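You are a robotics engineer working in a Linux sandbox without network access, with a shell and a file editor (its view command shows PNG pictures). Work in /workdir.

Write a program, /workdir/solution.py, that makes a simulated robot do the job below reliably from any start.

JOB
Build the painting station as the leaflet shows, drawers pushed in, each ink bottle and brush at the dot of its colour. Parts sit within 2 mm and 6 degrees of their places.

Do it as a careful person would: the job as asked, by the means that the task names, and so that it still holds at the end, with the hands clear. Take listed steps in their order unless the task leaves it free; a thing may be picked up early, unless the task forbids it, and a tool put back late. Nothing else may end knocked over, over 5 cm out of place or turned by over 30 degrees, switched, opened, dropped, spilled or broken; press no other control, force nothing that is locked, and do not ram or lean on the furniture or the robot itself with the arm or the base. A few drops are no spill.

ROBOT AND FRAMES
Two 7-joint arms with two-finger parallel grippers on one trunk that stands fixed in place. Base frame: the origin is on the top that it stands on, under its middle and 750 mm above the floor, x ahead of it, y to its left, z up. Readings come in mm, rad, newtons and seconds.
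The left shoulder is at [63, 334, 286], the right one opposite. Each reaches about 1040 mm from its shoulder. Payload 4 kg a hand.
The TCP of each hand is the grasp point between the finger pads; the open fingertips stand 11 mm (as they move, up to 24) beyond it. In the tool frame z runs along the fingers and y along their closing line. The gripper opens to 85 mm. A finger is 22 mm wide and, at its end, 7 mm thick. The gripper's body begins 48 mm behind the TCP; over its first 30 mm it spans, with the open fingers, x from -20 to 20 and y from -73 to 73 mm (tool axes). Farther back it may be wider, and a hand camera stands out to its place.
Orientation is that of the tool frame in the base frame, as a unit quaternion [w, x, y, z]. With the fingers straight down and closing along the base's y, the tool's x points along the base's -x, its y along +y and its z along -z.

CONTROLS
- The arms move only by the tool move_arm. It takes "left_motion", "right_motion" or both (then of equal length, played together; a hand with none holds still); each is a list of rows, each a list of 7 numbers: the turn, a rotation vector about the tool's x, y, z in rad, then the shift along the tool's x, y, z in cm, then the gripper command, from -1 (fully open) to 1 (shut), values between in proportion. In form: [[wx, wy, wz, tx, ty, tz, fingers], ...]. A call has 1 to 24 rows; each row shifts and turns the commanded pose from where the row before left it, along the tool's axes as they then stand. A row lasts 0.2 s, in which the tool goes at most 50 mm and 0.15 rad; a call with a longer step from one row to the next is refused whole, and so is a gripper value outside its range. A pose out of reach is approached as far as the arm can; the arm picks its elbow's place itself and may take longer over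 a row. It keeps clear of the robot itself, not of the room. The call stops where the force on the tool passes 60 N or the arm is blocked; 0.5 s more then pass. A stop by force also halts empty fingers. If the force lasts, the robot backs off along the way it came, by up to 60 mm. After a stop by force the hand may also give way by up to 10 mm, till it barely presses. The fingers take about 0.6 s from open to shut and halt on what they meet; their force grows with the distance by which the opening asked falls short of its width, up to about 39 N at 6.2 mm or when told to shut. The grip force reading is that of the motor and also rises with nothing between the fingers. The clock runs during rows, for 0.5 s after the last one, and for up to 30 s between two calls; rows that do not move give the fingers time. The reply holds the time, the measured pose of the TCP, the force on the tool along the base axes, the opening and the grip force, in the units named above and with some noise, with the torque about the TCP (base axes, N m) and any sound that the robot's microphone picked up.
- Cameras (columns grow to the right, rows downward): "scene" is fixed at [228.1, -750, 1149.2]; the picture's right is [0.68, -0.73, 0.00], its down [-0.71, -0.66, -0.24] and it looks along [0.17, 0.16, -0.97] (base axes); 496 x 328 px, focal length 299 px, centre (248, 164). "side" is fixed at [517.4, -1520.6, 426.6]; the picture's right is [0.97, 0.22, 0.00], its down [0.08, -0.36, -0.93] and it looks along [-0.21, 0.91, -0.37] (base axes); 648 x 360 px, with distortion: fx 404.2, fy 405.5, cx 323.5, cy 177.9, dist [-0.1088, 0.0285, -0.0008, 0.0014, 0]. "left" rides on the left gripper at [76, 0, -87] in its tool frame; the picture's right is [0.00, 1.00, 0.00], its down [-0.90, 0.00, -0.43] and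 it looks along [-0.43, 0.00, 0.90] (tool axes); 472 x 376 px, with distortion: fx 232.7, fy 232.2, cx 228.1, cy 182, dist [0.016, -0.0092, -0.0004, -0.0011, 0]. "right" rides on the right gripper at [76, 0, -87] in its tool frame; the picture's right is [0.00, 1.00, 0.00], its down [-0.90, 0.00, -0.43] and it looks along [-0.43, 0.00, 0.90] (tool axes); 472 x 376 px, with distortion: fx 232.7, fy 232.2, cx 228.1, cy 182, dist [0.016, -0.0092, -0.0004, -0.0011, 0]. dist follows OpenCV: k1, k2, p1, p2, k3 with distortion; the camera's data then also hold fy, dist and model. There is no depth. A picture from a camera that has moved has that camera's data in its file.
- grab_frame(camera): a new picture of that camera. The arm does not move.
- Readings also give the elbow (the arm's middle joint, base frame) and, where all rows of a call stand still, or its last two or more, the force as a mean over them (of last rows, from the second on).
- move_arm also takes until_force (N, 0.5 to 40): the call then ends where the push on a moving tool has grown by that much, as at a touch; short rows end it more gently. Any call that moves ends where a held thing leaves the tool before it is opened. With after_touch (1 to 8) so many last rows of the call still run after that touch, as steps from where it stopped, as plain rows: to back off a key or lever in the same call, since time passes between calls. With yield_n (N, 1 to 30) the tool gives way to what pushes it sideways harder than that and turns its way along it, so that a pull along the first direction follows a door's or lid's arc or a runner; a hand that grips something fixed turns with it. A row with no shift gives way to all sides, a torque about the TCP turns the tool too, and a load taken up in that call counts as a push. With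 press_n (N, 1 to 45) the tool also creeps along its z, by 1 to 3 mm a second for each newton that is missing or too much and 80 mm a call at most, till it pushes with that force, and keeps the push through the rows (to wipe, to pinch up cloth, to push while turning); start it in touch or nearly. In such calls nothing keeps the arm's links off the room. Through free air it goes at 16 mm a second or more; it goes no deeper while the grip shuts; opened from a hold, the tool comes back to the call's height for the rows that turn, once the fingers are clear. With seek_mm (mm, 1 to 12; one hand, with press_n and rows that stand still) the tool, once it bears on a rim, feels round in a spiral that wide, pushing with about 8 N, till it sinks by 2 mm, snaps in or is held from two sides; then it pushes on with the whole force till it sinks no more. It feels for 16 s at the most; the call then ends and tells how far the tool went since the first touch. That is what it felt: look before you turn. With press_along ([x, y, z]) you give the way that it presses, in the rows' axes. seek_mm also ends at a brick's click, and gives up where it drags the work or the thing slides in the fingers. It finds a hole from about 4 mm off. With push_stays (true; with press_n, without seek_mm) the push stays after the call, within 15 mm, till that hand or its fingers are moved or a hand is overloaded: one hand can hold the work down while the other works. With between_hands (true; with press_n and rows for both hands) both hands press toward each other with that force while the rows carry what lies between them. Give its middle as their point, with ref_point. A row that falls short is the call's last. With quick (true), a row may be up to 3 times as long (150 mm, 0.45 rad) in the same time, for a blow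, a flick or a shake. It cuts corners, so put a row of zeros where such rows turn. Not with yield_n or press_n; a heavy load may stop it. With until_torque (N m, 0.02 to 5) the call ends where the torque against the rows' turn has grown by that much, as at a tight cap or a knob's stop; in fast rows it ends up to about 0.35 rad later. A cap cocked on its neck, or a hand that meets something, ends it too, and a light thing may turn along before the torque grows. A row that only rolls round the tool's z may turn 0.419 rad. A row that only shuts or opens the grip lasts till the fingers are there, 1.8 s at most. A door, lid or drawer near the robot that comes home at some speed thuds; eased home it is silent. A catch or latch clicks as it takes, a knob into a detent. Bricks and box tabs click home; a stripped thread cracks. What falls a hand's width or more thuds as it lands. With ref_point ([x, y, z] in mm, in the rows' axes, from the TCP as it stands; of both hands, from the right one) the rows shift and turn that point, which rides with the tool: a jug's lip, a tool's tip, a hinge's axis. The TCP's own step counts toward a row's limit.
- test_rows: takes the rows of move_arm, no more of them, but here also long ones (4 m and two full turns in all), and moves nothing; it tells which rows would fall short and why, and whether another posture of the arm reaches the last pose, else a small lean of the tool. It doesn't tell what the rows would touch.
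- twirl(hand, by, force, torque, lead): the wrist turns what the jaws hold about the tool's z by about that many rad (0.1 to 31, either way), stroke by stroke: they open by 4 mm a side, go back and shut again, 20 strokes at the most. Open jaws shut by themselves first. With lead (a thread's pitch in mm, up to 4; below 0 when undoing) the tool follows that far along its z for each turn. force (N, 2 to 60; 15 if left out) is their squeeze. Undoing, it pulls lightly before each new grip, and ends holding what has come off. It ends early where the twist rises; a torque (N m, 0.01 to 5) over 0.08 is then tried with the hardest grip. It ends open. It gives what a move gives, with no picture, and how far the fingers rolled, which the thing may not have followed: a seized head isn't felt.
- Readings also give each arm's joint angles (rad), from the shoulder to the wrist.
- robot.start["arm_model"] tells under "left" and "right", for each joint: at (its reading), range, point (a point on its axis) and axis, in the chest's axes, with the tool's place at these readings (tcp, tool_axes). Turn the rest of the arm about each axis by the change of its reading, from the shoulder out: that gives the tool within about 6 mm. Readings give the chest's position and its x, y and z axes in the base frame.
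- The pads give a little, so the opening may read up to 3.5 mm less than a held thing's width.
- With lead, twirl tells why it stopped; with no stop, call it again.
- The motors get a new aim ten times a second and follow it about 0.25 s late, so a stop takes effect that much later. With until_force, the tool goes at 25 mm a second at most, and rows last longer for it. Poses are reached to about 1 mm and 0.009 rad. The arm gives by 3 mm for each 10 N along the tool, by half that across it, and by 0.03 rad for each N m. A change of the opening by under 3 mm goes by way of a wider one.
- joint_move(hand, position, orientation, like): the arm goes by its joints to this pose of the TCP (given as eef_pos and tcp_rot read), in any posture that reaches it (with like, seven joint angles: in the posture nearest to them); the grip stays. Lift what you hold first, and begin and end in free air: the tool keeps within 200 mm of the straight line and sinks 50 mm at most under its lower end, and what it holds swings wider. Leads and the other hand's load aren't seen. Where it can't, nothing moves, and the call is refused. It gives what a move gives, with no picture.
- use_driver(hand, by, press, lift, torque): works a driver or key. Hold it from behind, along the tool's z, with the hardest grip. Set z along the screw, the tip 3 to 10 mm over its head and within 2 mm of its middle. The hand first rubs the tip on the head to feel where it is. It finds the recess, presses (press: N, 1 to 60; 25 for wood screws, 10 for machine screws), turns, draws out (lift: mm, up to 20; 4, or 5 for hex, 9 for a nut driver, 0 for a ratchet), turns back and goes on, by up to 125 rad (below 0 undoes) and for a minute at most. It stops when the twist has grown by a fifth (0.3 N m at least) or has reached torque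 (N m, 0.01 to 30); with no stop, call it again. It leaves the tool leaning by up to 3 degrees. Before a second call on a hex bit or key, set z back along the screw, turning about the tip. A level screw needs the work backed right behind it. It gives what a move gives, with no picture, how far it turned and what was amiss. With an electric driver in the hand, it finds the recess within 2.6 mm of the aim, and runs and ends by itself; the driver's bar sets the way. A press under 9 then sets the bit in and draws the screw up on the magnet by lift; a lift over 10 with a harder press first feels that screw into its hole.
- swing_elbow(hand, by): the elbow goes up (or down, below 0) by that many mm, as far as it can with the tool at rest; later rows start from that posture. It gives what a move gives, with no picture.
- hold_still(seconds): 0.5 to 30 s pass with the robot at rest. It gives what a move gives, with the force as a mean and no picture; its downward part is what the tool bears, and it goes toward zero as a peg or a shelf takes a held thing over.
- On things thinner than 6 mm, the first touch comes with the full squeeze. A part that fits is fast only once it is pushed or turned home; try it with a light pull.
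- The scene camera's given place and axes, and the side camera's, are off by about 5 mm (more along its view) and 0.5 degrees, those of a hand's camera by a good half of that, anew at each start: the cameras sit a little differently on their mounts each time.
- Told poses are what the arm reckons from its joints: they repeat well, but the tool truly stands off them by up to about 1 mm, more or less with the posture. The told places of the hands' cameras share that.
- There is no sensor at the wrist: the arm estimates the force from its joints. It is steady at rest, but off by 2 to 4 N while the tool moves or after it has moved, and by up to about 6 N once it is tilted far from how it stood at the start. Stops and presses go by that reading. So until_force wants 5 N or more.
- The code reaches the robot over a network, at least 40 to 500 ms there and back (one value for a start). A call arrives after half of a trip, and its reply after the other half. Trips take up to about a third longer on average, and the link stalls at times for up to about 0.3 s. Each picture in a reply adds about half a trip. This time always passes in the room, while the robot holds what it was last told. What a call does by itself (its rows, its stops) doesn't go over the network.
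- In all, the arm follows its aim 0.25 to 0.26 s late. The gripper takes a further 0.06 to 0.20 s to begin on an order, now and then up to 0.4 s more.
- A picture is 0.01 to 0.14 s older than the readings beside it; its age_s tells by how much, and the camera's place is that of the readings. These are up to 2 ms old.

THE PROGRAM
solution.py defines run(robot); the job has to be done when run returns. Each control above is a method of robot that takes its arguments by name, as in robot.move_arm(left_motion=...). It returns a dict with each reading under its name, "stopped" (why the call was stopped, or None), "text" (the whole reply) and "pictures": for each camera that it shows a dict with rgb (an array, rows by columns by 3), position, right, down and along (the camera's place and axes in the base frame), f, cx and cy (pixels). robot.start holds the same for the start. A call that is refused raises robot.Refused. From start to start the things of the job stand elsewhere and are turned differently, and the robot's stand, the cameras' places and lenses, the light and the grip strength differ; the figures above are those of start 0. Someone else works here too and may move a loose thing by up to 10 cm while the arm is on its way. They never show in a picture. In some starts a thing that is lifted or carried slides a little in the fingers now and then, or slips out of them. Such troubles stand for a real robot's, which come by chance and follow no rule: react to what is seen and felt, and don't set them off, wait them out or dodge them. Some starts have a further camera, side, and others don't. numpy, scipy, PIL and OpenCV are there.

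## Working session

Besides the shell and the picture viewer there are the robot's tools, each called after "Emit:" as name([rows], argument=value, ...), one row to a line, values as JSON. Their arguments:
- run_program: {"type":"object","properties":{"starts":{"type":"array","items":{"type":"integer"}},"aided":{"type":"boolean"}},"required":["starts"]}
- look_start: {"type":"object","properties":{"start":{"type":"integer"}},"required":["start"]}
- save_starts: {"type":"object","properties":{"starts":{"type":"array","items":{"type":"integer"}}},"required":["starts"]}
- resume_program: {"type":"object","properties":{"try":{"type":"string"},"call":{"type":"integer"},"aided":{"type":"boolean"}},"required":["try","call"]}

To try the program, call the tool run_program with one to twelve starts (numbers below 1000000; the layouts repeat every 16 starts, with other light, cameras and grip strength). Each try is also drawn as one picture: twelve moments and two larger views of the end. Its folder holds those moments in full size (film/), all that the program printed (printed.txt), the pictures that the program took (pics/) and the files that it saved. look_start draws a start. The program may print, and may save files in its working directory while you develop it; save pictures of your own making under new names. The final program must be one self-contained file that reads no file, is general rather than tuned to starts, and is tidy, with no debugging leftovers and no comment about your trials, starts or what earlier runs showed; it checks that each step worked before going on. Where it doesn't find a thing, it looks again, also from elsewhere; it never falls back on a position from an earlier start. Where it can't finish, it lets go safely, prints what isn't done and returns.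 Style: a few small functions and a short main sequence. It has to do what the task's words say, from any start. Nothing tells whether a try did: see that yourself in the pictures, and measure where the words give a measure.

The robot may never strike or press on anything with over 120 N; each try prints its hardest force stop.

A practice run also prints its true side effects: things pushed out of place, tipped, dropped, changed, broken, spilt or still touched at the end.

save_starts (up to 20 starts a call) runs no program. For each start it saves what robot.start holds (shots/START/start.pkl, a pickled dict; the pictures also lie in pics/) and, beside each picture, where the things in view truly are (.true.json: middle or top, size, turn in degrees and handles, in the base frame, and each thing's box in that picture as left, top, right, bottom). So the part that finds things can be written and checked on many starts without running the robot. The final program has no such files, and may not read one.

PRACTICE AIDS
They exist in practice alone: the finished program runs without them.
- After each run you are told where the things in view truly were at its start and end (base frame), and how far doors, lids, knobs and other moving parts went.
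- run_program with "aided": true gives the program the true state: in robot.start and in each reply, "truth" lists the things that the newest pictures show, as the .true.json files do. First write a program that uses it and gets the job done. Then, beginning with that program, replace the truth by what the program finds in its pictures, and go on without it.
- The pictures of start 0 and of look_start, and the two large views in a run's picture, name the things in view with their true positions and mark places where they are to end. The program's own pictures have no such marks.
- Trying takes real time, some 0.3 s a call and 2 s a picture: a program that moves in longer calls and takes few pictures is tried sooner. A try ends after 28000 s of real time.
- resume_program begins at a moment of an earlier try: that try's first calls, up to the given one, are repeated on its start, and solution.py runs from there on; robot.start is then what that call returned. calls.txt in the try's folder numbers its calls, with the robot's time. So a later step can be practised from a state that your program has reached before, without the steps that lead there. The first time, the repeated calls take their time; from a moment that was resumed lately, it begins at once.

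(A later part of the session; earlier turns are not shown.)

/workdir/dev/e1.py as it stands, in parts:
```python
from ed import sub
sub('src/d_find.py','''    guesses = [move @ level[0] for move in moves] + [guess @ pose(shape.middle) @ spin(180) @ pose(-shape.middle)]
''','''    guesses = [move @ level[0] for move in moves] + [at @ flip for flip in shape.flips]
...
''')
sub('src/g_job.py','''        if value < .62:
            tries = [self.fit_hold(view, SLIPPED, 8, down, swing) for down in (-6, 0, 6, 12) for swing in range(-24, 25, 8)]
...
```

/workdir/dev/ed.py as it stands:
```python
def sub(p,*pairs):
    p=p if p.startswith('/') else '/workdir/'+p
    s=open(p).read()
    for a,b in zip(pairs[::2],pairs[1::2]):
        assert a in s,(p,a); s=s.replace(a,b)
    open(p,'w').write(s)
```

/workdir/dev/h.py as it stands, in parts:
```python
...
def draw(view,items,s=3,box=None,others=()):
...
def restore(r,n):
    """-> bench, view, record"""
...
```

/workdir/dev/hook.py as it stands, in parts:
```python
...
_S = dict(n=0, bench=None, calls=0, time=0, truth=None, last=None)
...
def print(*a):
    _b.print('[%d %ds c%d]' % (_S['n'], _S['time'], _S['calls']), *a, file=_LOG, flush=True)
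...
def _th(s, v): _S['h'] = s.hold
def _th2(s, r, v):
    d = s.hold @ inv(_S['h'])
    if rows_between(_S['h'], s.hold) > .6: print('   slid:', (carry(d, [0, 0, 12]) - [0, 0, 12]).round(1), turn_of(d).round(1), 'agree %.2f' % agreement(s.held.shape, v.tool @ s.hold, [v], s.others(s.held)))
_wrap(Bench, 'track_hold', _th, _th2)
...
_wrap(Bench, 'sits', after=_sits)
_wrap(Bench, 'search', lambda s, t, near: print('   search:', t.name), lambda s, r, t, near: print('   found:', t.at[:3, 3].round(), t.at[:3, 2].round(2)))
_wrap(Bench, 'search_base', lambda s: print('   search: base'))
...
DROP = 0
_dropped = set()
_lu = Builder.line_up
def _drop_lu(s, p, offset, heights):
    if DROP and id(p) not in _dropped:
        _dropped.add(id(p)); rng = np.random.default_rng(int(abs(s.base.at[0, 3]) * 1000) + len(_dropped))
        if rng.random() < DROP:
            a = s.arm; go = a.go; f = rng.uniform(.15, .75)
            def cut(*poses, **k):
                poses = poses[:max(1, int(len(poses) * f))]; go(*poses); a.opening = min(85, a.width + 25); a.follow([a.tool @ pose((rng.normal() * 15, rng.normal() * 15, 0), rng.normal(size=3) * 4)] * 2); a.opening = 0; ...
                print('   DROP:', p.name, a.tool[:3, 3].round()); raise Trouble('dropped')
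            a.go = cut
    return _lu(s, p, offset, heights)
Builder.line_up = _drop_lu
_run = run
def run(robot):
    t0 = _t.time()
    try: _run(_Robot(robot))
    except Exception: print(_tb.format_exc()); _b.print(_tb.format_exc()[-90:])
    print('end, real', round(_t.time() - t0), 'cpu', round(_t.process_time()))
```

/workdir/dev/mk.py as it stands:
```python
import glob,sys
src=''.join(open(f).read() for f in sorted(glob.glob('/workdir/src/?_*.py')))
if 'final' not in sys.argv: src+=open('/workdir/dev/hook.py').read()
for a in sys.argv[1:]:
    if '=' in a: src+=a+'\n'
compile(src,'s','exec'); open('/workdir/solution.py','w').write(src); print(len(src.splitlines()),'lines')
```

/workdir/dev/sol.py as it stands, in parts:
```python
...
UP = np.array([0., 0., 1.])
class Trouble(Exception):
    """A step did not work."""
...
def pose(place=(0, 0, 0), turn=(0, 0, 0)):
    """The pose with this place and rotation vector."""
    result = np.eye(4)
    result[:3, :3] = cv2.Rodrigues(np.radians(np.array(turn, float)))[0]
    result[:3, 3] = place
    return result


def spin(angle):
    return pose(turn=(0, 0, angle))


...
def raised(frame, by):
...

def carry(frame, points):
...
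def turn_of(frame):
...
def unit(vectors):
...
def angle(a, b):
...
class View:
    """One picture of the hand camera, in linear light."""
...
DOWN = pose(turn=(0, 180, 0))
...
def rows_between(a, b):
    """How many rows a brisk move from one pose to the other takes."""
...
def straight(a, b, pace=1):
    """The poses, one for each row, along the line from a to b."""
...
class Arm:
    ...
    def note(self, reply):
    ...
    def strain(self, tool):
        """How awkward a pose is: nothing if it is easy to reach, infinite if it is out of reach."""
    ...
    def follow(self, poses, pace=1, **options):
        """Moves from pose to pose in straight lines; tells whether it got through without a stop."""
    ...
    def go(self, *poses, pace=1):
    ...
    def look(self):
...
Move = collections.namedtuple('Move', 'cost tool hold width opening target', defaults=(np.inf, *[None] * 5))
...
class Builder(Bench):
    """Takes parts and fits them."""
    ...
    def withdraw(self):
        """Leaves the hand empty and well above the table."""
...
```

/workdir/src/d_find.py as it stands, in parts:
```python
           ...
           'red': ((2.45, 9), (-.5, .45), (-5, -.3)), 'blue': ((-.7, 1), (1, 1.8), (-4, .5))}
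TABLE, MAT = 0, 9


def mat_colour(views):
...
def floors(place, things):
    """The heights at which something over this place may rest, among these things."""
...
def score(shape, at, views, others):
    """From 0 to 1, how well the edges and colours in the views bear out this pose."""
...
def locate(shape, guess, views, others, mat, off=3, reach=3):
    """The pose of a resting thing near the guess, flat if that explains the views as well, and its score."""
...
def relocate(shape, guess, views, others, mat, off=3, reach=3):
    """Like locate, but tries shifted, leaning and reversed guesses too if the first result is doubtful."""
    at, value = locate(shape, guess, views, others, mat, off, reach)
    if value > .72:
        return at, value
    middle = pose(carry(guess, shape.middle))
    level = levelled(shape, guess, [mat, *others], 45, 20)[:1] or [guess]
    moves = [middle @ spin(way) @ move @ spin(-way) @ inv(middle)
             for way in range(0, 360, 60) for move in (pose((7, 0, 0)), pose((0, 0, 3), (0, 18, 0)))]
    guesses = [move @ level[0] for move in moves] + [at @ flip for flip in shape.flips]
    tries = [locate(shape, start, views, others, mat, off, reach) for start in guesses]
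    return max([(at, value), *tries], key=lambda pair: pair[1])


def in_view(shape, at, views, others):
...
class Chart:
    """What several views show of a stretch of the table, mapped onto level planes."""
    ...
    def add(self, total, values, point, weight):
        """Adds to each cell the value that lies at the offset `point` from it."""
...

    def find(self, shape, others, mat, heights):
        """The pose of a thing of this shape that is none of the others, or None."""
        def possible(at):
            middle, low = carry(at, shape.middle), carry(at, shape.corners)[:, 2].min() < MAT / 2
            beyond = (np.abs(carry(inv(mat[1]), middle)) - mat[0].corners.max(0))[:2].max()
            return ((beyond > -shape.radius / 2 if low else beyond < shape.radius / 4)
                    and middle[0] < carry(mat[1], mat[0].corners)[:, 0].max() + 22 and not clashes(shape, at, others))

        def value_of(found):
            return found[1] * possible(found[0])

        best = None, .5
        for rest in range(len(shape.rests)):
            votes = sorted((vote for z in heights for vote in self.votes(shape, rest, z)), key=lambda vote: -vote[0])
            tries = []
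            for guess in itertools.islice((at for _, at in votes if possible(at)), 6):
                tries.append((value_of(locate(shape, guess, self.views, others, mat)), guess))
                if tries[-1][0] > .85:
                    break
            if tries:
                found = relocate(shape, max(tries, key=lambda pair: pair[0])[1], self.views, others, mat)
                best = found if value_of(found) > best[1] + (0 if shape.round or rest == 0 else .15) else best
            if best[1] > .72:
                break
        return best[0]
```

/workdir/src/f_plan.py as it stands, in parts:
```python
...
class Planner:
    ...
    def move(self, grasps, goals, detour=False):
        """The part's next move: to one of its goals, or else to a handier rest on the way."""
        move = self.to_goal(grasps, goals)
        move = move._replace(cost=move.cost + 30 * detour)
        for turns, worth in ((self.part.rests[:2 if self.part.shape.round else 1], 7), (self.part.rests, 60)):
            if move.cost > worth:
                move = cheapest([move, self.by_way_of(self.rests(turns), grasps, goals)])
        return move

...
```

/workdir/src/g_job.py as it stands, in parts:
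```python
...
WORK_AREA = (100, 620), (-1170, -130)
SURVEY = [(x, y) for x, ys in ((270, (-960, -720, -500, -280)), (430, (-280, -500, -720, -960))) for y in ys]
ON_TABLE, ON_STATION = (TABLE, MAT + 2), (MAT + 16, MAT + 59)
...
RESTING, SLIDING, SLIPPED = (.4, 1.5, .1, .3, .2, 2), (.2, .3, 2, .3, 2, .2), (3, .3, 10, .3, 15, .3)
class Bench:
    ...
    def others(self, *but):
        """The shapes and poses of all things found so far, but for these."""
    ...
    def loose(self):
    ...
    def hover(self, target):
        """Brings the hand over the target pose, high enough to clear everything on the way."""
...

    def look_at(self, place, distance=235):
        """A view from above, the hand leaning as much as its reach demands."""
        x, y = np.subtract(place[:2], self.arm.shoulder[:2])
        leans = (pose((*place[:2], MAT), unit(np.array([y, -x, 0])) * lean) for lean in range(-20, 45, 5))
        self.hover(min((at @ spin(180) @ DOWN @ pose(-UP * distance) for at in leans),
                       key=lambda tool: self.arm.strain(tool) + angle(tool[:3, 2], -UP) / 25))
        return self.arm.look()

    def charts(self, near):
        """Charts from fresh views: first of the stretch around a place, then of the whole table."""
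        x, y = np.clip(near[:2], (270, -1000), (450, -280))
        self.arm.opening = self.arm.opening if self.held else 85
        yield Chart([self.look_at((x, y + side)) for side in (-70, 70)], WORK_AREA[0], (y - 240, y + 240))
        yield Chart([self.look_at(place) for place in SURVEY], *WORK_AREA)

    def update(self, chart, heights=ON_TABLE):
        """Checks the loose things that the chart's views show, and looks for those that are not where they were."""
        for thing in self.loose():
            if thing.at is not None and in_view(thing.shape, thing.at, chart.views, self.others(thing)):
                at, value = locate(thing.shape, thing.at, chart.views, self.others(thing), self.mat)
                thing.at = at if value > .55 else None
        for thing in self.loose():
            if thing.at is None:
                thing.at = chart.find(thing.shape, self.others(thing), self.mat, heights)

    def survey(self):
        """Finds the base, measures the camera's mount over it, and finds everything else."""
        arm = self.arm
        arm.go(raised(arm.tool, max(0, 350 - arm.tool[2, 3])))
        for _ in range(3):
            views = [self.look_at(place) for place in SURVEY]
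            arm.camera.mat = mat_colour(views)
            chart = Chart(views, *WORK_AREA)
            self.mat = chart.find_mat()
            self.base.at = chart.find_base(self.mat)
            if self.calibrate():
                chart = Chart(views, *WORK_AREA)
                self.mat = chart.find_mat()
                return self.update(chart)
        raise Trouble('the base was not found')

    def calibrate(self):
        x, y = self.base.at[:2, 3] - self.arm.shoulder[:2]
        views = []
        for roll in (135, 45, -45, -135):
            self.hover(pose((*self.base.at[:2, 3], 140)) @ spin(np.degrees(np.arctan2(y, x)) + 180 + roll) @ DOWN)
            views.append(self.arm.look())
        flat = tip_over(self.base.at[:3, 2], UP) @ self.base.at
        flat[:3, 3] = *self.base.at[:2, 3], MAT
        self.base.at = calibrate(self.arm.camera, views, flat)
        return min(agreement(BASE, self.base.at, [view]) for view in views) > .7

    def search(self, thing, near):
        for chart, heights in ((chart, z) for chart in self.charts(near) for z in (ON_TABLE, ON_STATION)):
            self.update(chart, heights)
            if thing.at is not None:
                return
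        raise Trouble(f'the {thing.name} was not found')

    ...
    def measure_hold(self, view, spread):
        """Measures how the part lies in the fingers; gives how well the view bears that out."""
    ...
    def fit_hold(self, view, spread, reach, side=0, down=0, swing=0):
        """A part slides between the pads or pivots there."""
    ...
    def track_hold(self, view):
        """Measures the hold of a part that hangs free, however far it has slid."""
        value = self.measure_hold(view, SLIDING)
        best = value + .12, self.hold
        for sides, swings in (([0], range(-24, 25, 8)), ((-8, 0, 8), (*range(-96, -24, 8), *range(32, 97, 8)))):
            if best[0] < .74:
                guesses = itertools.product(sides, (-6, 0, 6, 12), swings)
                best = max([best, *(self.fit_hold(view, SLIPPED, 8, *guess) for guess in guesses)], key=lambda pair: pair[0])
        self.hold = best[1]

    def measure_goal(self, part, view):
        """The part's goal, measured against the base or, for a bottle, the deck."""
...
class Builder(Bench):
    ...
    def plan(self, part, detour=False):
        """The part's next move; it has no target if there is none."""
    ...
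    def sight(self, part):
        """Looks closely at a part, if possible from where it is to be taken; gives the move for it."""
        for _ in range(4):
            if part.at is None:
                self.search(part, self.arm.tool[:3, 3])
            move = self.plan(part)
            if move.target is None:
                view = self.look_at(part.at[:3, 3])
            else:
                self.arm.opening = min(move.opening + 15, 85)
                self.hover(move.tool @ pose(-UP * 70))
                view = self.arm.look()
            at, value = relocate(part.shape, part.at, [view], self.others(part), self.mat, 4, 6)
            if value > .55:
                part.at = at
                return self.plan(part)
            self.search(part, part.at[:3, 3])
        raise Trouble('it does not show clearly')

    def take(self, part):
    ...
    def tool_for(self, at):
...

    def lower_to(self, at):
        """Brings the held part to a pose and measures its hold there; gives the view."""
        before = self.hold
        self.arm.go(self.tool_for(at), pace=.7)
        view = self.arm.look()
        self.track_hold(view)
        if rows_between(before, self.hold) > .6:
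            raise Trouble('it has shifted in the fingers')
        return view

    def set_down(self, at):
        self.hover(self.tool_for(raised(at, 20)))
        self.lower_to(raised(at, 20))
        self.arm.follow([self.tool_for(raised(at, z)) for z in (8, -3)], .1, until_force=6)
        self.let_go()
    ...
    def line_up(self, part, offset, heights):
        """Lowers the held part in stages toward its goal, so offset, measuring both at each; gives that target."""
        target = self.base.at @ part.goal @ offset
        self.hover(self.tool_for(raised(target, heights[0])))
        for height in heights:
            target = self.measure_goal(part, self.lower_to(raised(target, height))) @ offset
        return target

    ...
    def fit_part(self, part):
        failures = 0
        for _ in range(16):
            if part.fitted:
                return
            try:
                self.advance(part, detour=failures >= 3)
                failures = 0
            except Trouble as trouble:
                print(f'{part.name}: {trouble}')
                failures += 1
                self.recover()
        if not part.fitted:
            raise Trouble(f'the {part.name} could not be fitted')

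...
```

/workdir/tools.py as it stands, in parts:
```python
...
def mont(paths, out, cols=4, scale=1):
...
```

```bash
cd /workdir && cp -r src dev/src_019 && cat > /tmp/e2.py <<'EOF'
from ed import sub
G='src/g_job.py'
sub(G, '''    def look_at(self, place, distance=235):
        """A view from above, the hand leaning as much as its reach demands."""
        x, y = np.subtract(place[:2], self.arm.shoulder[:2])
        leans = (pose((*place[:2], MAT), unit(np.array([y, -x, 0])) * lean) for lean in range(-20, 45, 5))
        self.hover(min((at @ spin(180) @ DOWN @ pose(-UP * distance) for at in leans),
                       key=lambda tool: self.arm.strain(tool) + angle(tool[:3, 2], -UP) / 25))
        return self.arm.look()

    def charts(self, near):
        """Charts from fresh views: first of the stretch around a place, then of the whole table."""
        x, y = np.clip(near[:2], (270, -1000), (450, -280))
        self.arm.opening = self.arm.opening if self.held else 85
        yield Chart([self.look_at((x, y + side)) for side in (-70, 70)], WORK_AREA[0], (y - 240, y + 240))
        yield Chart([self.look_at(place) for place in SURVEY], *WORK_AREA)

    def update(self, chart, heights=ON_TABLE):
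        """Checks the loose things that the chart's views show, and looks for those that are not where they were."""
        for thing in self.loose():
            if thing.at is not None and in_view(thing.shape, thing.at, chart.views, self.others(thing)):
                at, value = locate(thing.shape, thing.at, chart.views, self.others(thing), self.mat)
                thing.at = at if value > .55 else None
        for thing in self.loose():
            if thing.at is None:
                thing.at = chart.find(thing.shape, self.others(thing), self.mat, heights)
''', '''    def look_at(self, place, distance=235, yaw=0):
        """A view from above, the hand leaning as much as its reach demands."""
        x, y = np.subtract(place[:2], self.arm.shoulder[:2])
        leans = (pose((*place[:2], MAT), unit(np.array([y, -x, 0])) * lean) for lean in range(-20, 45, 5))
        self.hover(min((at @ spin(180 + yaw) @ DOWN @ pose(-UP * distance) for at in leans),
                       key=lambda tool: self.arm.strain(tool) + angle(tool[:3, 2], -UP) / 25))
        return self.arm.look()

    def orbit(self, place, distance):
        """Views of a place from all round, by rolls of the wrist."""
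        x, y = np.subtract(place[:2], self.arm.shoulder[:2])
        rolls = (135, 45, -45, -135)[::1 if self.arm.angles[6] > 0 else -1]
        return [self.look_at(place, distance, np.degrees(np.arctan2(y, x)) + roll) for roll in rolls]

    def charts(self, near):
        """Charts from fresh views: first of the stretch around a place, then of the whole table."""
        x, y = np.clip(near[:2], (230, -1050), (480, -230))
        self.arm.opening = self.arm.opening if self.held else 85
        yield Chart(self.orbit((x, y), 165), (x - 170, x + 170), (y - 170, y + 170))
        yield Chart([self.look_at(place) for place in SURVEY], *WORK_AREA)

    def update(self, chart, heights):
        """Checks the loose things that the chart's views show, and looks for those that are not where they were."""
        hints = {}
        for thing in self.loose():
            if thing.at is not None and in_view(thing.shape, thing.at, chart.views, self.others(thing)):
                hints[thing] = thing.at
                at, value = locate(thing.shape, thing.at, chart.views, self.others(thing), self.mat)
                thing.at = at if value > SURE else None
        for thing in self.loose():
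            if thing.at is None:
                thing.at = chart.find(thing.shape, self.others(thing), self.mat, heights, hints.get(thing))
''')
sub(G, "                return self.update(chart)\n", "                return self.update(chart, ON_TABLE)\n")
sub(G, '''        x, y = self.base.at[:2, 3] - self.arm.shoulder[:2]
        views = []
        for roll in (135, 45, -45, -135):
            self.hover(pose((*self.base.at[:2, 3], 140)) @ spin(np.degrees(np.arctan2(y, x)) + 180 + roll) @ DOWN)
            views.append(self.arm.look())
''', '''        views = self.orbit(self.base.at[:3, 3], 131)
''')
sub(G, '''        for chart, heights in ((chart, z) for chart in self.charts(near) for z in (ON_TABLE, ON_STATION)):
            self.update(chart, heights)
''', '''        for chart in self.charts(near):
            self.update(chart, ON_TABLE + ON_STATION)
''')
sub(G, '''        """Measures the hold of a part that hangs free, however far it has slid."""
        value = self.measure_hold(view, SLIDING)
        best = value + .12, self.hold
        for sides, swings in (([0], range(-24, 25, 8)), ((-8, 0, 8), (*range(-96, -24, 8), *range(32, 97, 8)))):
            if best[0] < .74:
                guesses = itertools.product(sides, (-6, 0, 6, 12), swings)
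                best = max([best, *(self.fit_hold(view, SLIPPED, 8, *guess) for guess in guesses)], key=lambda pair: pair[0])
        self.hold = best[1]
''', '''        """Measures the hold of a part that hangs free, however far it has slid; gives the view's support for it."""
        before, value = self.hold, self.measure_hold(view, SLIDING)
        best = value + (.12 if rows_between(before, self.hold) < .2 else .02), self.hold
        for enough, sides, swings in ((.82, [0], range(-24, 25, 8)), (.7, (-8, 0, 8), range(-96, 97, 8))):
            if best[0] < enough:
                guesses = itertools.product(sides, (-6, 0, 6, 12), swings)
                best = max([best, *(self.fit_hold(view, SLIPPED, 8, *guess) for guess in guesses)], key=lambda pair: pair[0])
        value, self.hold = best
        return value
''')
sub(G, '''        """Looks closely at a part, if possible from where it is to be taken; gives the move for it."""
        for _ in range(4):
            if part.at is None:
                self.search(part, self.arm.tool[:3, 3])
            move = self.plan(part)
            if move.target is None:
                view = self.look_at(part.at[:3, 3])
            else:
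                self.arm.opening = min(move.opening + 15, 85)
                self.hover(move.tool @ pose(-UP * 70))
                view = self.arm.look()
            at, value = relocate(part.shape, part.at, [view], self.others(part), self.mat, 4, 6)
            if value > .55:
                part.at = at
                return self.plan(part)
            self.search(part, part.at[:3, 3])
        raise Trouble('it does not show clearly')
''', '''        """Looks at a part from where it is to be taken, and in doubt from all round; gives the move for it."""
        if part.at is None:
            self.search(part, self.arm.tool[:3, 3])
        for enough in (SURE, .5):
            move = self.plan(part)
            if move.target is not None:
                self.arm.opening = min(move.opening + 15, 85)
                self.hover(move.tool @ pose(-UP * 70))
                at, value = locate(part.shape, part.at, [self.arm.look()], self.others(part), self.mat, 4, 6)
                if value > enough and angle(at[:3, 2], part.at[:3, 2]) < 6:
                    part.at = at
                    return self.plan(part)
            self.search(part, carry(part.at, part.shape.middle))
        return Move()
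''')
sub(G, '''    def lower_to(self, at):
        """Brings the held part to a pose and measures its hold there; gives the view."""
        before = self.hold
        self.arm.go(self.tool_for(at), pace=.7)
        view = self.arm.look()
        self.track_hold(view)
        if rows_between(before, self.hold) > .6:
            raise Trouble('it has shifted in the fingers')
        return view

    def set_down(self, at):
        self.hover(self.tool_for(raised(at, 20)))
        self.lower_to(raised(at, 20))
''', '''    def check_hold(self, enough=0):
        """Makes sure that the part still lies in the fingers as planned; gives the view."""
        before, view = self.hold, self.arm.look()
        if self.track_hold(view) < enough or rows_between(before, self.hold) > .6:
            raise Trouble('it has shifted in the fingers')
        return view

    def lower_to(self, at):
        if not self.arm.follow([self.tool_for(at)], .14, until_force=10):
            raise Trouble('it met something on the way down')
        return self.check_hold()

    def set_down(self, at):
        self.hover(self.tool_for(raised(at, 20)))
        self.check_hold()
        self.lower_to(raised(at, 20))
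''')
sub(G, '''        self.hover(self.tool_for(raised(target, heights[0])))
        for height in heights:
''', '''        self.hover(self.tool_for(raised(target, heights[0] + 15)))
        target = self.measure_goal(part, self.check_hold(.5)) @ offset
        for height in heights:
''')
sub(G, '''            if part.fitted:
                return
            try:''', '''            if part.fitted or failures > 7:
                break
            try:''')
D='src/d_find.py'
sub(D, "TABLE, MAT = 0, 9\n", "TABLE, MAT = 0, 9\nSURE = .72\n")
sub(D, "    if value > .72:\n", "    if value > SURE:\n")
sub(D, '''    def find(self, shape, others, mat, heights):
        """The pose of a thing of this shape that is none of the others, or None."""
''', '''    def find(self, shape, others, mat, heights, hint=None):
        """The pose of a thing of this shape that is none of the others, or None; a hint is tried too."""
''')
sub(D, '''        best = None, .5
        for rest in range(len(shape.rests)):
            votes = sorted((vote for z in heights for vote in self.votes(shape, rest, z)), key=lambda vote: -vote[0])
            tries = []
            for guess in itertools.islice((at for _, at in votes if possible(at)), 6):
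''', '''        def borne(vote, height):
            return height < MAT + 5 or max(floors(carry(vote[1], shape.middle), others)) > height - 3

        best = None, .5
        if hint is not None:
            best = max(best, relocate(shape, hint, self.views, others, mat), key=lambda found: found[1] * (found[0] is None or possible(found[0])))
        for rest in range(len(shape.rests)):
            votes = [vote for z in heights for vote in self.votes(shape, rest, z) if borne(vote, z)]
            tries = []
            for guess in itertools.islice((at for _, at in sorted(votes, key=lambda vote: -vote[0]) if possible(at)), 7):
''')
sub(D, "            if best[1] > .72:\n", "            if best[1] > SURE:\n")
EOF
PYTHONPATH=dev python /tmp/e2.py && python dev/mk.py && cd dev && cat > t34.py <<'EOF'
from h import *
b,v,d=restore('019_start47',21); _,v0,_=restore('019_start47',20); v0=View(b.arm.camera,v0.picture,85)
ch=Chart([v0,v],(100,620),(-850,-370))
t=time.time(); b.update(ch,ON_TABLE+ON_STATION); print(time.time()-t)
for p in b.parts[:3]: print(p.name,p.fitted,p.at[:3,3],p.at[:3,2],score(p.shape,p.at,ch.views,b.others(p)))
p=b.parts[1]
for g in (pose((309,-619,25))@spin(-105),):
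    at,val=locate(p.shape,g,ch.views,b.others(p),b.mat); print(at,val)
mont([draw(x,[(p.shape,at)],4,([309,-619,50],50),b.others(p)) for x in ch.views]+[draw(x,[],4,([309,-619,50],50)) for x in ch.views],'/workdir/v/a.png',4)
t=time.time(); print(b.plan(p),time.time()-t)
EOF
python t34.py
```

```text
1463 lines
6.33886194229126
upright True [ 309.05 -662.68   13.  ] [-0. -0.  1.] 0.7725390029326092
upright False [ 309.18 -619.63   25.28] [ 0. -0.  1.] 0.7996660997136872
upright False [ 244.86 -830.37   13.08] [0. 0. 1.] 0.8464511513560319
[[  -0.27    0.96    0.    309.17]
 [  -0.96   -0.27    0.   -619.63]
 [   0.     -0.      1.     25.27]
 [   0.      0.      0.      1.  ]] 0.798826230031626
Move(cost=np.float64(0.5726789219058955), tool=array([[  -0.27,   -0.96,   -0.  ,  309.2 ],
       [  -0.96,    0.27,    0.  , -619.63],
       [   0.  ,    0.  ,   -1.  ,   69.25],
       [   0.  ,    0.  ,    0.  ,    1.  ]]), hold=array([[-1.  , -0.  , -0.  ,  0.  ],
       [-0.  ,  1.  , -0.  ,  0.  ],
       [ 0.  , -0.  , -1.  , 43.97],
       [ 0.  ,  0.  ,  0.  ,  1.  ]]), width=56, opening=70, target=array([[   0.  ,   -1.  ,    0.  ,  308.97],
       [   1.  ,    0.  ,    0.  , -604.65],
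       [  -0.  ,    0.  ,    1.  ,   12.91],
       [   0.  ,    0.  ,    0.  ,    1.  ]])) 0.44621753692626953
```

View /workdir/v/a.png

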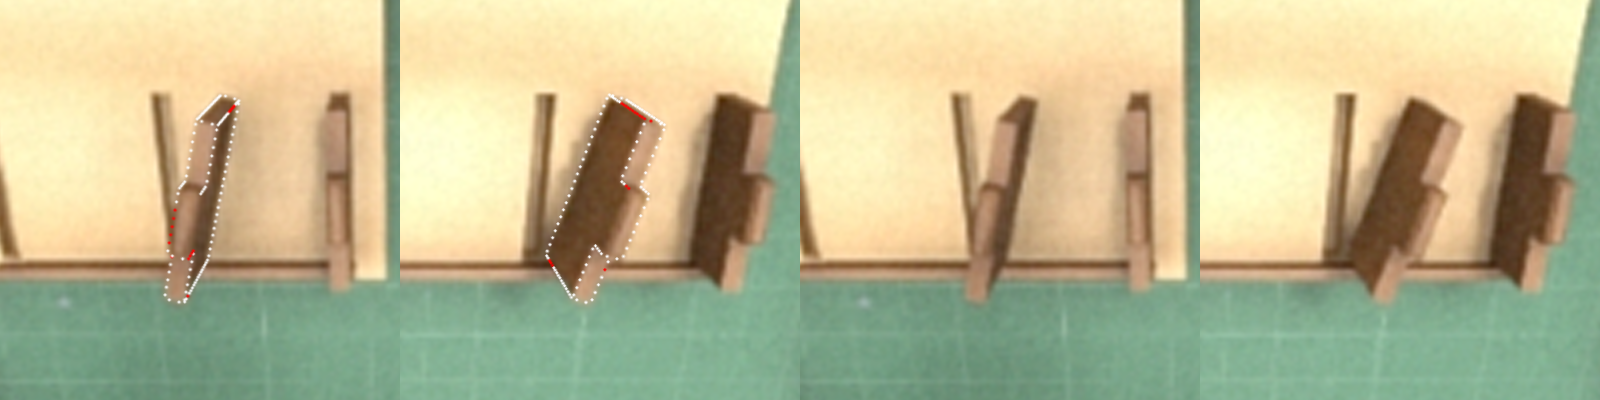

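```bash
cd /workdir && cat > /tmp/e3.py <<'EOF'
from ed import sub
D='src/d_find.py'
sub(D, '''        def borne(vote, height):
            return height < MAT + 5 or max(floors(carry(vote[1], shape.middle), others)) > height - 3

        best = None, .5
        if hint is not None:
            best = max(best, relocate(shape, hint, self.views, others, mat), key=lambda found: found[1] * (found[0] is None or possible(found[0])))
        for rest in range(len(shape.rests)):
            votes = [vote for z in heights for vote in self.votes(shape, rest, z) if borne(vote, z)]
''', '''        def better(best, guess, handicap=0):
            found = relocate(shape, guess, self.views, others, mat)
            return found if value_of(found) > best[1] + handicap else best

        best = (None, .5) if hint is None else better((None, .5), hint)
        for rest in range(len(shape.rests)):
            votes = [(vote, at) for z in heights for vote, at in self.votes(shape, rest, z)
                     if z < max(MAT, *floors(carry(at, shape.middle), others)) + 3]
''')
sub(D, '''                found = relocate(shape, max(tries, key=lambda pair: pair[0])[1], self.views, others, mat)
                best = found if value_of(found) > best[1] + (0 if shape.round or rest == 0 else .15) else best
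''', '''                best = better(best, max(tries, key=lambda pair: pair[0])[1], 0 if shape.round or rest == 0 else .15)
''')
H='dev/hook.py'
s=open(H).read()
a=s.index('def _drop_lu'); b=s.index('Builder.line_up = _drop_lu')
s=s[:a]+'''def _drop_lu(s, p, offset, heights):
    if DROP and id(p) not in _dropped:
        _dropped.add(id(p)); rng = np.random.default_rng(int(abs(s.base.at[0, 3]) * 1000) + len(_dropped))
        if rng.random() < DROP:
            a = s.arm; go = a.go; f = rng.uniform(.15, 1.1)
            def cut(*poses, **k):
                a.go = go; path = [a.tool]
                for t in poses: path += straight(path[-1], t)
                n = max(1, min(int(len(path) * f), len(path) - 1)); path = (path + [path[-1]] * 3)[:n + 3]
                rows = [[*np.radians(turn_of(inv(x) @ y)).tolist(), *((inv(x) @ y)[:3, 3] / 10).tolist(), 1.] for x, y in zip(path, path[1:])]
                for r in rows[-3:]: r[6] = max(-1., 1 - (a.width + 14) / 42.5)
                first = len(rows) % 24
                for part in ([rows[:first]] if first else []) + [rows[k:k + 24] for k in range(first, len(rows), 24)]: a.note(a.robot.move_arm(right_motion=part))
                a.follow([a.tool] * 4)
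                print('   DROP:', p.name, 'f %.2f' % f, a.tool[:3, 3].round()); raise Trouble('dropped')
            a.go = cut
    return _lu(s, p, offset, heights)
_fp, _lost = Builder.fit_part, set()
def _fp2(s, p):
    if not DROP: return _fp(s, p)
    if id(p) in _lost: return
    try: _fp(s, p)
    except Trouble as t:
        print('   GAVE UP:', t); _lost.add(id(p)); s.withdraw()
        if not p.shape.round: raise
Builder.fit_part = _fp2
'''+s[b:]
s=s.replace("lambda s, r, t, near: print('   found:', t.at[:3, 3].round(), t.at[:3, 2].round(2)))", "lambda s, r, t, near: print('   found:', carry(t.at, t.shape.middle).round(), t.at[:3, 2].round(1), 'err', min([round(norm(x['centre'] - carry(t.at, t.shape.middle))) for x in _S['truth'] or () if all(w in x['name'] for w in t.name.split())], default='?')))")
s=s.replace("def _th2(s, r, v):\n    d = s.hold @ inv(_S['h'])\n    if rows_between(_S['h'], s.hold) > .6:", "def _th2(s, r, v):\n    d = s.hold @ inv(_S['h'])\n    if rows_between(_S['h'], s.hold) > .2:")
open(H,'w').write(s)
EOF
PYTHONPATH=dev python /tmp/e3.py && python dev/mk.py DROP=0.35 && cd dev && python t34.py | head -4; cat t19.py
```

```text
1479 lines
6.3031837940216064
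upright True [ 309.05 -662.68   13.  ] [-0. -0.  1.] 0.7725390029326092
upright False [ 309.18 -619.63   25.28] [ 0. -0.  1.] 0.7996660997136872
upright False [ 244.86 -830.37   13.08] [0. 0. 1.] 0.8464511513560319
# t19.py runs... : redo the survey's finding offline and compare with the truth
from h import *
for run in sys.argv[1:]:
    b,v,d=restore(run,12); views=[]; truth={}
    for n in range(8):
        r=pickle.load(open(f'{rundir(run)}/v{n:03d}.pkl','rb')); views.append(View(b.arm.camera,r['picture'],r['state']['width']))
        for t in r['truth'] or []: truth[t['name'],tuple(t['centre'])]=t
    for t in b.things[1:]: t.at=None
    t0=time.time(); b.update(Chart(views,*WORK_AREA)); out=[]
    for p in b.parts:
        if p.at is None: out.append(p.name+' MISSING'); continue
        c=carry(p.at,p.shape.middle); t=min(truth.values(),key=lambda t:norm(c-t['centre']),default=None); sc=score(p.shape,p.at,views,b.others(p))
        e=norm(c-t['centre']) if t else 0
        if sc<.72 or e>2.5 or (t and t['tilt']>3): out.append('%s s%.2f e%.1f tilt %.0f/%s'%(p.name,sc,e,angle(p.at[:3,2],UP),t and t['tilt']))
    print(run,'%.0fs'%(time.time()-t0),*out,sep=' | ')
```

```bash
cd /workdir && cat > /tmp/e4.py <<'EOF'
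from ed import sub
sub('src/f_plan.py', "            if move.cost > worth:\n", "            if grasps and move.cost > worth:\n")
EOF
PYTHONPATH=dev python /tmp/e4.py && python dev/mk.py DROP=0.35
```

```text
1479 lines
```

Emit:
run_program(starts=[48,49,50,51,53,54,55,56], aided=true)

```text
start 48: the program ran to its end; ended at 817 s after 362 calls; force stops 0; side effects: none; picture: runs/020_start48/film.png
truly, at the start (base frame, mm): station base middle [246.0, -572.0, 21.0], turned 106.0 degrees; station upright middle [195.0, -880.0, 40.0], turned 90.0 degrees; station upright middle [195.0, -835.0, 40.0], turned 90.0 degrees; station upright middle [195.0, -790.0, 40.0], turned 90.0 degrees; bottle deck middle [426.0, -574.0, 15.0], turned -16.0 degrees; little drawer middle [237.0, -1042.0, 15.0], turned -69.0 degrees; little drawer middle [290.0, -789.0, 24.0], turned 88.0 degrees; rail post middle [270.0, -410.0, 43.0], turned 90.0 degrees; rail post middle [270.0, -350.0, 43.0], turned 90.0 degrees; brush rail middle [391.0, -416.0, 14.0], turned 69.0 degrees; water pot middle [340.0, -277.0, 29.0], turned 159.0 degrees; yellow ink bottle middle [462.0, -779.0, 45.0], turned 147.0 degrees; orange ink bottle middle [400.0, -319.0, 45.0], turned -35.0 degrees; purple ink bottle middle [465.0, -998.0, 10.0], turned 175.0 degrees; teal ink bottle middle [495.0, -821.0, 36.0], turned 137.0 degrees; red mop brush middle [185.0, -321.0, 94.0], turned 90.0 degrees
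truly, at the end (base frame, mm): station base middle [246.0, -572.0, 21.0], turned 106.0 degrees; station upright middle [261.0, -685.0, 40.0], turned -74.0 degrees; station upright middle [245.0, -628.0, 40.0], turned -74.0 degrees; station upright middle [188.0, -600.0, 27.0], turned 16.0 degrees; bottle deck middle [426.0, -574.0, 15.0], turned -16.0 degrees; little drawer middle [237.0, -1042.0, 15.0], turned -69.0 degrees; little drawer middle [290.0, -789.0, 24.0], turned 88.0 degrees; rail post middle [270.0, -410.0, 43.0], turned 90.0 degrees; rail post middle [270.0, -350.0, 43.0], turned 90.0 degrees; brush rail middle [391.0, -416.0, 14.0], turned 69.0 degrees; water pot middle [340.0, -277.0, 29.0], turned 159.0 degrees; yellow ink bottle middle [462.0, -779.0, 45.0], turned 147.0 degrees; orange ink bottle middle [400.0, -319.0, 45.0], turned -35.0 degrees; purple ink bottle middle [465.0, -998.0, 10.0], turned 175.0 degrees; teal ink bottle middle [495.0, -821.0, 36.0], turned 137.0 degrees; red mop brush middle [185.0, -321.0, 94.0], turned 90.0 degrees

start 49: the program ran to its end; ended at 1826 s after 544 calls; force stops 0; side effects: none; picture: runs/020_start49/film.png
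truly, at the start (base frame, mm): station base middle [275.0, -600.0, 21.0], turned 90.0 degrees; station upright middle [195.0, -880.0, 40.0], turned 90.0 degrees; station upright middle [195.0, -835.0, 40.0], turned 90.0 degrees; station upright middle [195.0, -790.0, 40.0], turned 90.0 degrees; bottle deck middle [409.0, -627.0, 15.0], turned -121.0 degrees; little drawer middle [301.0, -990.0, 15.0], turned 85.0 degrees; little drawer middle [305.0, -789.0, 24.0], turned -74.0 degrees; rail post middle [270.0, -410.0, 43.0], turned 90.0 degrees; rail post middle [270.0, -350.0, 43.0], turned 90.0 degrees; brush rail middle [381.0, -415.0, 14.0], turned 18.0 degrees; water pot middle [207.0, -256.0, 29.0], turned -12.0 degrees; yellow ink bottle middle [423.0, -808.0, 45.0], turned 175.0 degrees; orange ink bottle middle [399.0, -305.0, 45.0], turned -9.0 degrees; purple ink bottle middle [379.0, -912.0, 45.0], turned -50.0 degrees; teal ink bottle middle [451.0, -875.0, 45.0], turned -131.0 degrees; red mop brush middle [185.0, -321.0, 94.0], turned 90.0 degrees
truly, at the end (base frame, mm): station base middle [275.0, -600.0, 21.0], turned 90.0 degrees; station upright middle [259.0, -712.0, 40.0], turned 90.0 degrees; station upright middle [259.0, -654.0, 40.0], turned 90.0 degrees; station upright middle [259.0, -596.0, 40.0], turned 90.0 degrees; bottle deck middle [258.0, -652.0, 73.0], turned 88.0 degrees; little drawer middle [301.0, -990.0, 15.0], turned 85.0 degrees; little drawer middle [305.0, -789.0, 24.0], turned -74.0 degrees; rail post middle [270.0, -410.0, 43.0], turned 90.0 degrees; rail post middle [270.0, -350.0, 43.0], turned 90.0 degrees; brush rail middle [381.0, -415.0, 14.0], turned 18.0 degrees; water pot middle [207.0, -256.0, 29.0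], turned -12.0 degrees; yellow ink bottle middle [423.0, -808.0, 45.0], turned 175.0 degrees; orange ink bottle middle [399.0, -305.0, 45.0], turned -9.0 degrees; purple ink bottle middle [379.0, -912.0, 45.0], turned -50.0 degrees; teal ink bottle middle [451.0, -875.0, 45.0], turned -131.0 degrees; red mop brush middle [185.0, -321.0, 94.0], turned 90.0 degrees

start 50: the program ran to its end; ended at 747 s after 389 calls; force stops 0; side effects: none; picture: runs/020_start50/film.png
truly, at the start (base frame, mm): station base middle [325.0, -600.0, 21.0], turned 90.0 degrees; station upright middle [245.0, -880.0, 40.0], turned 90.0 degrees; station upright middle [245.0, -835.0, 40.0], turned 90.0 degrees; station upright middle [245.0, -790.0, 40.0], turned 90.0 degrees; bottle deck middle [475.0, -632.0, 15.0], turned -43.0 degrees; little drawer middle [412.0, -942.0, 24.0], turned 123.0 degrees; little drawer middle [376.0, -814.0, 24.0], turned -66.0 degrees; rail post middle [320.0, -410.0, 43.0], turned 90.0 degrees; rail post middle [320.0, -350.0, 43.0], turned 90.0 degrees; brush rail middle [275.0, -231.0, 13.0], turned 71.0 degrees; water pot middle [370.0, -377.0, 29.0], turned 69.0 degrees; yellow ink bottle middle [447.0, -814.0, 45.0], turned 108.0 degrees; orange ink bottle middle [476.0, -353.0, 45.0], turned -134.0 degrees; purple ink bottle middle [358.0, -1035.0, 36.0], turned -28.0 degrees; teal ink bottle middle [546.0, -849.0, 36.0], turned 99.0 degrees; red mop brush middle [235.0, -321.0, 94.0], turned 90.0 degrees
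truly, at the end (base frame, mm): station base middle [325.0, -600.0, 21.0], turned 90.0 degrees; station upright middle [233.0, -866.0, 26.0], turned 54.0 degrees; station upright middle [309.0, -712.0, 40.0], turned 91.0 degrees; station upright middle [309.0, -654.0, 40.0], turned 90.0 degrees; bottle deck middle [458.0, -540.0, 15.0], turned 0.0 degrees; little drawer middle [412.0, -942.0, 24.0], turned 123.0 degrees; little drawer middle [376.0, -814.0, 24.0], turned -66.0 degrees; rail post middle [320.0, -410.0, 43.0], turned 90.0 degrees; rail post middle [320.0, -350.0, 43.0], turned 90.0 degrees; brush rail middle [275.0, -231.0, 13.0], turned 71.0 degrees; water pot middle [370.0, -377.0, 29.0], turned 69.0 degrees; yellow ink bottle middle [447.0, -814.0, 45.0], turned 108.0 degrees; orange ink bottle middle [476.0, -353.0, 45.0], turned -134.0 degrees; purple ink bottle middle [358.0, -1035.0, 36.0], turned -28.0 degrees; teal ink bottle middle [546.0, -849.0, 36.0], turned 99.0 degrees; red mop brush middle [235.0, -321.0, 94.0], turned 90.0 degrees

start 51: the program ran to its end; ended at 415 s after 230 calls; force stops 0; side effects: none; picture: runs/020_start51/film.png
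truly, at the start (base frame, mm): station base middle [326.0, -587.0, 21.0], turned 91.0 degrees; station upright middle [249.0, -868.0, 40.0], turned 91.0 degrees; station upright middle [249.0, -823.0, 40.0], turned 91.0 degrees; station upright middle [248.0, -778.0, 40.0], turned 91.0 degrees; bottle deck middle [481.0, -595.0, 15.0], turned 91.0 degrees; little drawer middle [365.0, -927.0, 24.0], turned 161.0 degrees; little drawer middle [333.0, -765.0, 24.0], turned -4.0 degrees; rail post middle [319.0, -397.0, 43.0], turned 91.0 degrees; rail post middle [318.0, -337.0, 43.0], turned 91.0 degrees; brush rail middle [448.0, -461.0, 14.0], turned 124.0 degrees; water pot middle [499.0, -231.0, 29.0], turned 48.0 degrees; yellow ink bottle middle [465.0, -710.0, 45.0], turned 89.0 degrees; orange ink bottle middle [426.0, -241.0, 45.0], turned -59.0 degrees; purple ink bottle middle [490.0, -918.0, 45.0], turned -84.0 degrees; teal ink bottle middle [439.0, -782.0, 45.0], turned -72.0 degrees; red mop brush middle [233.0, -309.0, 94.0], turned 91.0 degrees
truly, at the end (base frame, mm): station base middle [326.0, -587.0, 21.0], turned 91.0 degrees; station upright middle [312.0, -698.0, 40.0], turned 91.0 degrees; station upright middle [193.0, -686.0, 12.0], turned 170.0 degrees; station upright middle [248.0, -778.0, 40.0], turned 91.0 degrees; bottle deck middle [481.0, -595.0, 15.0], turned 91.0 degrees; little drawer middle [365.0, -927.0, 24.0], turned 161.0 degrees; little drawer middle [333.0, -765.0, 24.0], turned -4.0 degrees; rail post middle [319.0, -397.0, 43.0], turned 91.0 degrees; rail post middle [318.0, -337.0, 43.0], turned 91.0 degrees; brush rail middle [448.0, -461.0, 14.0], turned 124.0 degrees; water pot middle [499.0, -231.0, 29.0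], turned 48.0 degrees; yellow ink bottle middle [465.0, -710.0, 45.0], turned 89.0 degrees; orange ink bottle middle [426.0, -241.0, 45.0], turned -59.0 degrees; purple ink bottle middle [490.0, -918.0, 45.0], turned -84.0 degrees; teal ink bottle middle [439.0, -782.0, 45.0], turned -72.0 degrees; red mop brush middle [233.0, -309.0, 94.0], turned 91.0 degrees

start 53: the program ran to its end; ended at 1036 s after 612 calls; force stops 0; side effects: none; picture: runs/020_start53/film.png
truly, at the start (base frame, mm): station base middle [280.0, -590.0, 21.0], turned 90.0 degrees; station upright middle [202.0, -870.0, 40.0], turned 90.0 degrees; station upright middle [202.0, -825.0, 40.0], turned 90.0 degrees; station upright middle [201.0, -780.0, 40.0], turned 90.0 degrees; bottle deck middle [456.0, -575.0, 15.0], turned 68.0 degrees; little drawer middle [340.0, -979.0, 19.0], turned -71.0 degrees; little drawer middle [297.0, -777.0, 24.0], turned -1.0 degrees; rail post middle [274.0, -400.0, 43.0], turned 90.0 degrees; rail post middle [273.0, -340.0, 43.0], turned 90.0 degrees; brush rail middle [374.0, -491.0, 14.0], turned -90.0 degrees; water pot middle [350.0, -363.0, 29.0], turned 34.0 degrees; yellow ink bottle middle [415.0, -700.0, 45.0], turned -110.0 degrees; orange ink bottle middle [467.0, -313.0, 45.0], turned 87.0 degrees; purple ink bottle middle [424.0, -896.0, 45.0], turned -134.0 degrees; teal ink bottle middle [381.0, -770.0, 45.0], turned 128.0 degrees; red mop brush middle [188.0, -311.0, 94.0], turned 90.0 degrees
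truly, at the end (base frame, mm): station base middle [280.0, -590.0, 21.0], turned 90.0 degrees; station upright middle [264.0, -644.0, 40.0], turned 91.0 degrees; station upright middle [264.0, -586.0, 40.0], turned 90.0 degrees; station upright middle [265.0, -702.0, 40.0], turned 90.0 degrees; bottle deck middle [264.0, -644.0, 62.0], turned 90.0 degrees; little drawer middle [271.0, -615.0, 40.0], turned 90.0 degrees; little drawer middle [271.0, -674.0, 40.0], turned 90.0 degrees; rail post middle [249.0, -476.0, 47.0], turned 66.0 degrees; rail post middle [250.0, -560.0, 47.0], turned 46.0 degrees; brush rail middle [249.0, -518.0, 74.0], turned 91.0 degrees; water pot middle [302.0, -518.0, 39.0], turned 127.0 degrees; yellow ink bottle middle [259.0, -685.0, 96.0], turned 100.0 degrees; orange ink bottle middle [259.0, -661.0, 96.0], turned 28.0 degrees; purple ink bottle middle [259.0, -627.0, 96.0], turned 77.0 degrees; teal ink bottle middle [259.0, -604.0, 96.0], turned 139.0 degrees; red mop brush middle [263.0, -485.0, 29.0], turned -173.0 degrees

start 54: the program ran to its end; ended at 613 s after 338 calls; force stops 0; side effects: none; picture: runs/020_start54/film.png
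truly, at the start (base frame, mm): station base middle [233.0, -648.0, 21.0], turned 66.0 degrees; station upright middle [191.0, -910.0, 40.0], turned 89.0 degrees; station upright middle [192.0, -865.0, 40.0], turned 89.0 degrees; station upright middle [192.0, -820.0, 40.0], turned 89.0 degrees; bottle deck middle [432.0, -726.0, 15.0], turned -2.0 degrees; little drawer middle [283.0, -908.0, 24.0], turned -149.0 degrees; little drawer middle [310.0, -827.0, 24.0], turned 89.0 degrees; rail post middle [274.0, -441.0, 43.0], turned 89.0 degrees; rail post middle [276.0, -381.0, 43.0], turned 89.0 degrees; brush rail middle [362.0, -422.0, 14.0], turned 163.0 degrees; water pot middle [199.0, -300.0, 29.0], turned -173.0 degrees; yellow ink bottle middle [470.0, -821.0, 45.0], turned -50.0 degrees; orange ink bottle middle [431.0, -280.0, 45.0], turned -108.0 degrees; purple ink bottle middle [390.0, -906.0, 45.0], turned 79.0 degrees; teal ink bottle middle [446.0, -871.0, 45.0], turned 44.0 degrees; red mop brush middle [191.0, -350.0, 94.0], turned 89.0 degrees
truly, at the end (base frame, mm): station base middle [233.0, -648.0, 21.0], turned 66.0 degrees; station upright middle [173.0, -745.0, 40.0], turned 66.0 degrees; station upright middle [191.0, -889.0, 26.0], turned 98.0 degrees; station upright middle [406.0, -617.0, 36.0], turned -180.0 degrees; bottle deck middle [432.0, -726.0, 15.0], turned -2.0 degrees; little drawer middle [283.0, -908.0, 24.0], turned -149.0 degrees; little drawer middle [310.0, -827.0, 24.0], turned 89.0 degrees; rail post middle [274.0, -441.0, 43.0], turned 89.0 degrees; rail post middle [276.0, -381.0, 43.0], turned 89.0 degrees; brush rail middle [362.0, -422.0, 14.0], turned 163.0 degrees; water pot middle [199.0, -300.0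, 29.0], turned -173.0 degrees; yellow ink bottle middle [470.0, -821.0, 45.0], turned -50.0 degrees; orange ink bottle middle [431.0, -280.0, 45.0], turned -108.0 degrees; purple ink bottle middle [390.0, -906.0, 45.0], turned 79.0 degrees; teal ink bottle middle [446.0, -871.0, 45.0], turned 44.0 degrees; red mop brush middle [191.0, -350.0, 94.0], turned 89.0 degrees

start 55: the program ran to its end; ended at 634 s after 310 calls; force stops 0; side effects: none; picture: runs/020_start55/film.png
truly, at the start (base frame, mm): station base middle [199.0, -627.0, 21.0], turned -94.0 degrees; station upright middle [195.0, -880.0, 40.0], turned 90.0 degrees; station upright middle [195.0, -835.0, 40.0], turned 90.0 degrees; station upright middle [195.0, -790.0, 40.0], turned 90.0 degrees; bottle deck middle [392.0, -641.0, 15.0], turned 89.0 degrees; little drawer middle [359.0, -948.0, 24.0], turned 161.0 degrees; little drawer middle [329.0, -785.0, 24.0], turned -29.0 degrees; rail post middle [270.0, -410.0, 43.0], turned 90.0 degrees; rail post middle [270.0, -350.0, 43.0], turned 90.0 degrees; brush rail middle [469.0, -441.0, 14.0], turned 109.0 degrees; water pot middle [363.0, -488.0, 29.0], turned 12.0 degrees; yellow ink bottle middle [479.0, -710.0, 45.0], turned 130.0 degrees; orange ink bottle middle [482.0, -278.0, 45.0], turned -34.0 degrees; purple ink bottle middle [496.0, -845.0, 36.0], turned -138.0 degrees; teal ink bottle middle [400.0, -808.0, 45.0], turned 49.0 degrees; red mop brush middle [185.0, -321.0, 94.0], turned 90.0 degrees
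truly, at the end (base frame, mm): station base middle [199.0, -627.0, 21.0], turned -94.0 degrees; station upright middle [223.0, -517.0, 40.0], turned 86.0 degrees; station upright middle [219.0, -574.0, 40.0], turned 86.0 degrees; station upright middle [215.0, -632.0, 40.0], turned 86.0 degrees; bottle deck middle [219.0, -575.0, 62.0], turned -94.0 degrees; little drawer middle [111.0, -574.0, 35.0], turned -82.0 degrees; little drawer middle [329.0, -785.0, 24.0], turned -29.0 degrees; rail post middle [270.0, -410.0, 43.0], turned 90.0 degrees; rail post middle [270.0, -350.0, 43.0], turned 90.0 degrees; brush rail middle [469.0, -441.0, 14.0], turned 109.0 degrees; water pot middle [363.0, -488.0, 29.0], turned 12.0 degrees; yellow ink bottle middle [479.0, -710.0, 45.0], turned 130.0 degrees; orange ink bottle middle [482.0, -278.0, 45.0], turned -34.0 degrees; purple ink bottle middle [496.0, -845.0, 36.0], turned -138.0 degrees; teal ink bottle middle [400.0, -808.0, 45.0], turned 49.0 degrees; red mop brush middle [185.0, -321.0, 94.0], turned 90.0 degrees

start 56: the program ran to its end; ended at 905 s after 387 calls; force stops 0; side effects: none; picture: runs/020_start56/film.png
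truly, at the start (base frame, mm): station base middle [255.0, -654.0, 21.0], turned -61.0 degrees; station upright middle [195.0, -930.0, 40.0], turned 90.0 degrees; station upright middle [195.0, -885.0, 40.0], turned 90.0 degrees; station upright middle [195.0, -840.0, 40.0], turned 90.0 degrees; bottle deck middle [430.0, -660.0, 15.0], turned 90.0 degrees; little drawer middle [335.0, -957.0, 24.0], turned -27.0 degrees; little drawer middle [321.0, -846.0, 24.0], turned -143.0 degrees; rail post middle [270.0, -460.0, 43.0], turned 90.0 degrees; rail post middle [270.0, -400.0, 43.0], turned 90.0 degrees; brush rail middle [452.0, -461.0, 14.0], turned -13.0 degrees; water pot middle [434.0, -369.0, 29.0], turned 63.0 degrees; yellow ink bottle middle [496.0, -741.0, 36.0], turned 64.0 degrees; orange ink bottle middle [342.0, -265.0, 36.0], turned 21.0 degrees; purple ink bottle middle [450.0, -909.0, 45.0], turned -62.0 degrees; teal ink bottle middle [498.0, -854.0, 36.0], turned 121.0 degrees; red mop brush middle [185.0, -371.0, 94.0], turned 90.0 degrees
truly, at the end (base frame, mm): station base middle [255.0, -654.0, 21.0], turned -61.0 degrees; station upright middle [195.0, -956.0, 22.0], turned -90.0 degrees; station upright middle [351.0, -531.0, 36.0], turned 180.0 degrees; station upright middle [195.0, -840.0, 40.0], turned 90.0 degrees; bottle deck middle [430.0, -660.0, 15.0], turned 90.0 degrees; little drawer middle [335.0, -957.0, 24.0], turned -27.0 degrees; little drawer middle [321.0, -846.0, 24.0], turned -143.0 degrees; rail post middle [270.0, -460.0, 43.0], turned 90.0 degrees; rail post middle [270.0, -400.0, 43.0], turned 90.0 degrees; brush rail middle [452.0, -461.0, 14.0], turned -13.0 degrees; water pot middle [434.0, -369.0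, 29.0], turned 63.0 degrees; yellow ink bottle middle [496.0, -741.0, 36.0], turned 64.0 degrees; orange ink bottle middle [342.0, -265.0, 36.0], turned 21.0 degrees; purple ink bottle middle [450.0, -909.0, 45.0], turned -62.0 degrees; teal ink bottle middle [498.0, -854.0, 36.0], turned 121.0 degrees; red mop brush middle [185.0, -371.0, 94.0], turned 90.0 degrees
```

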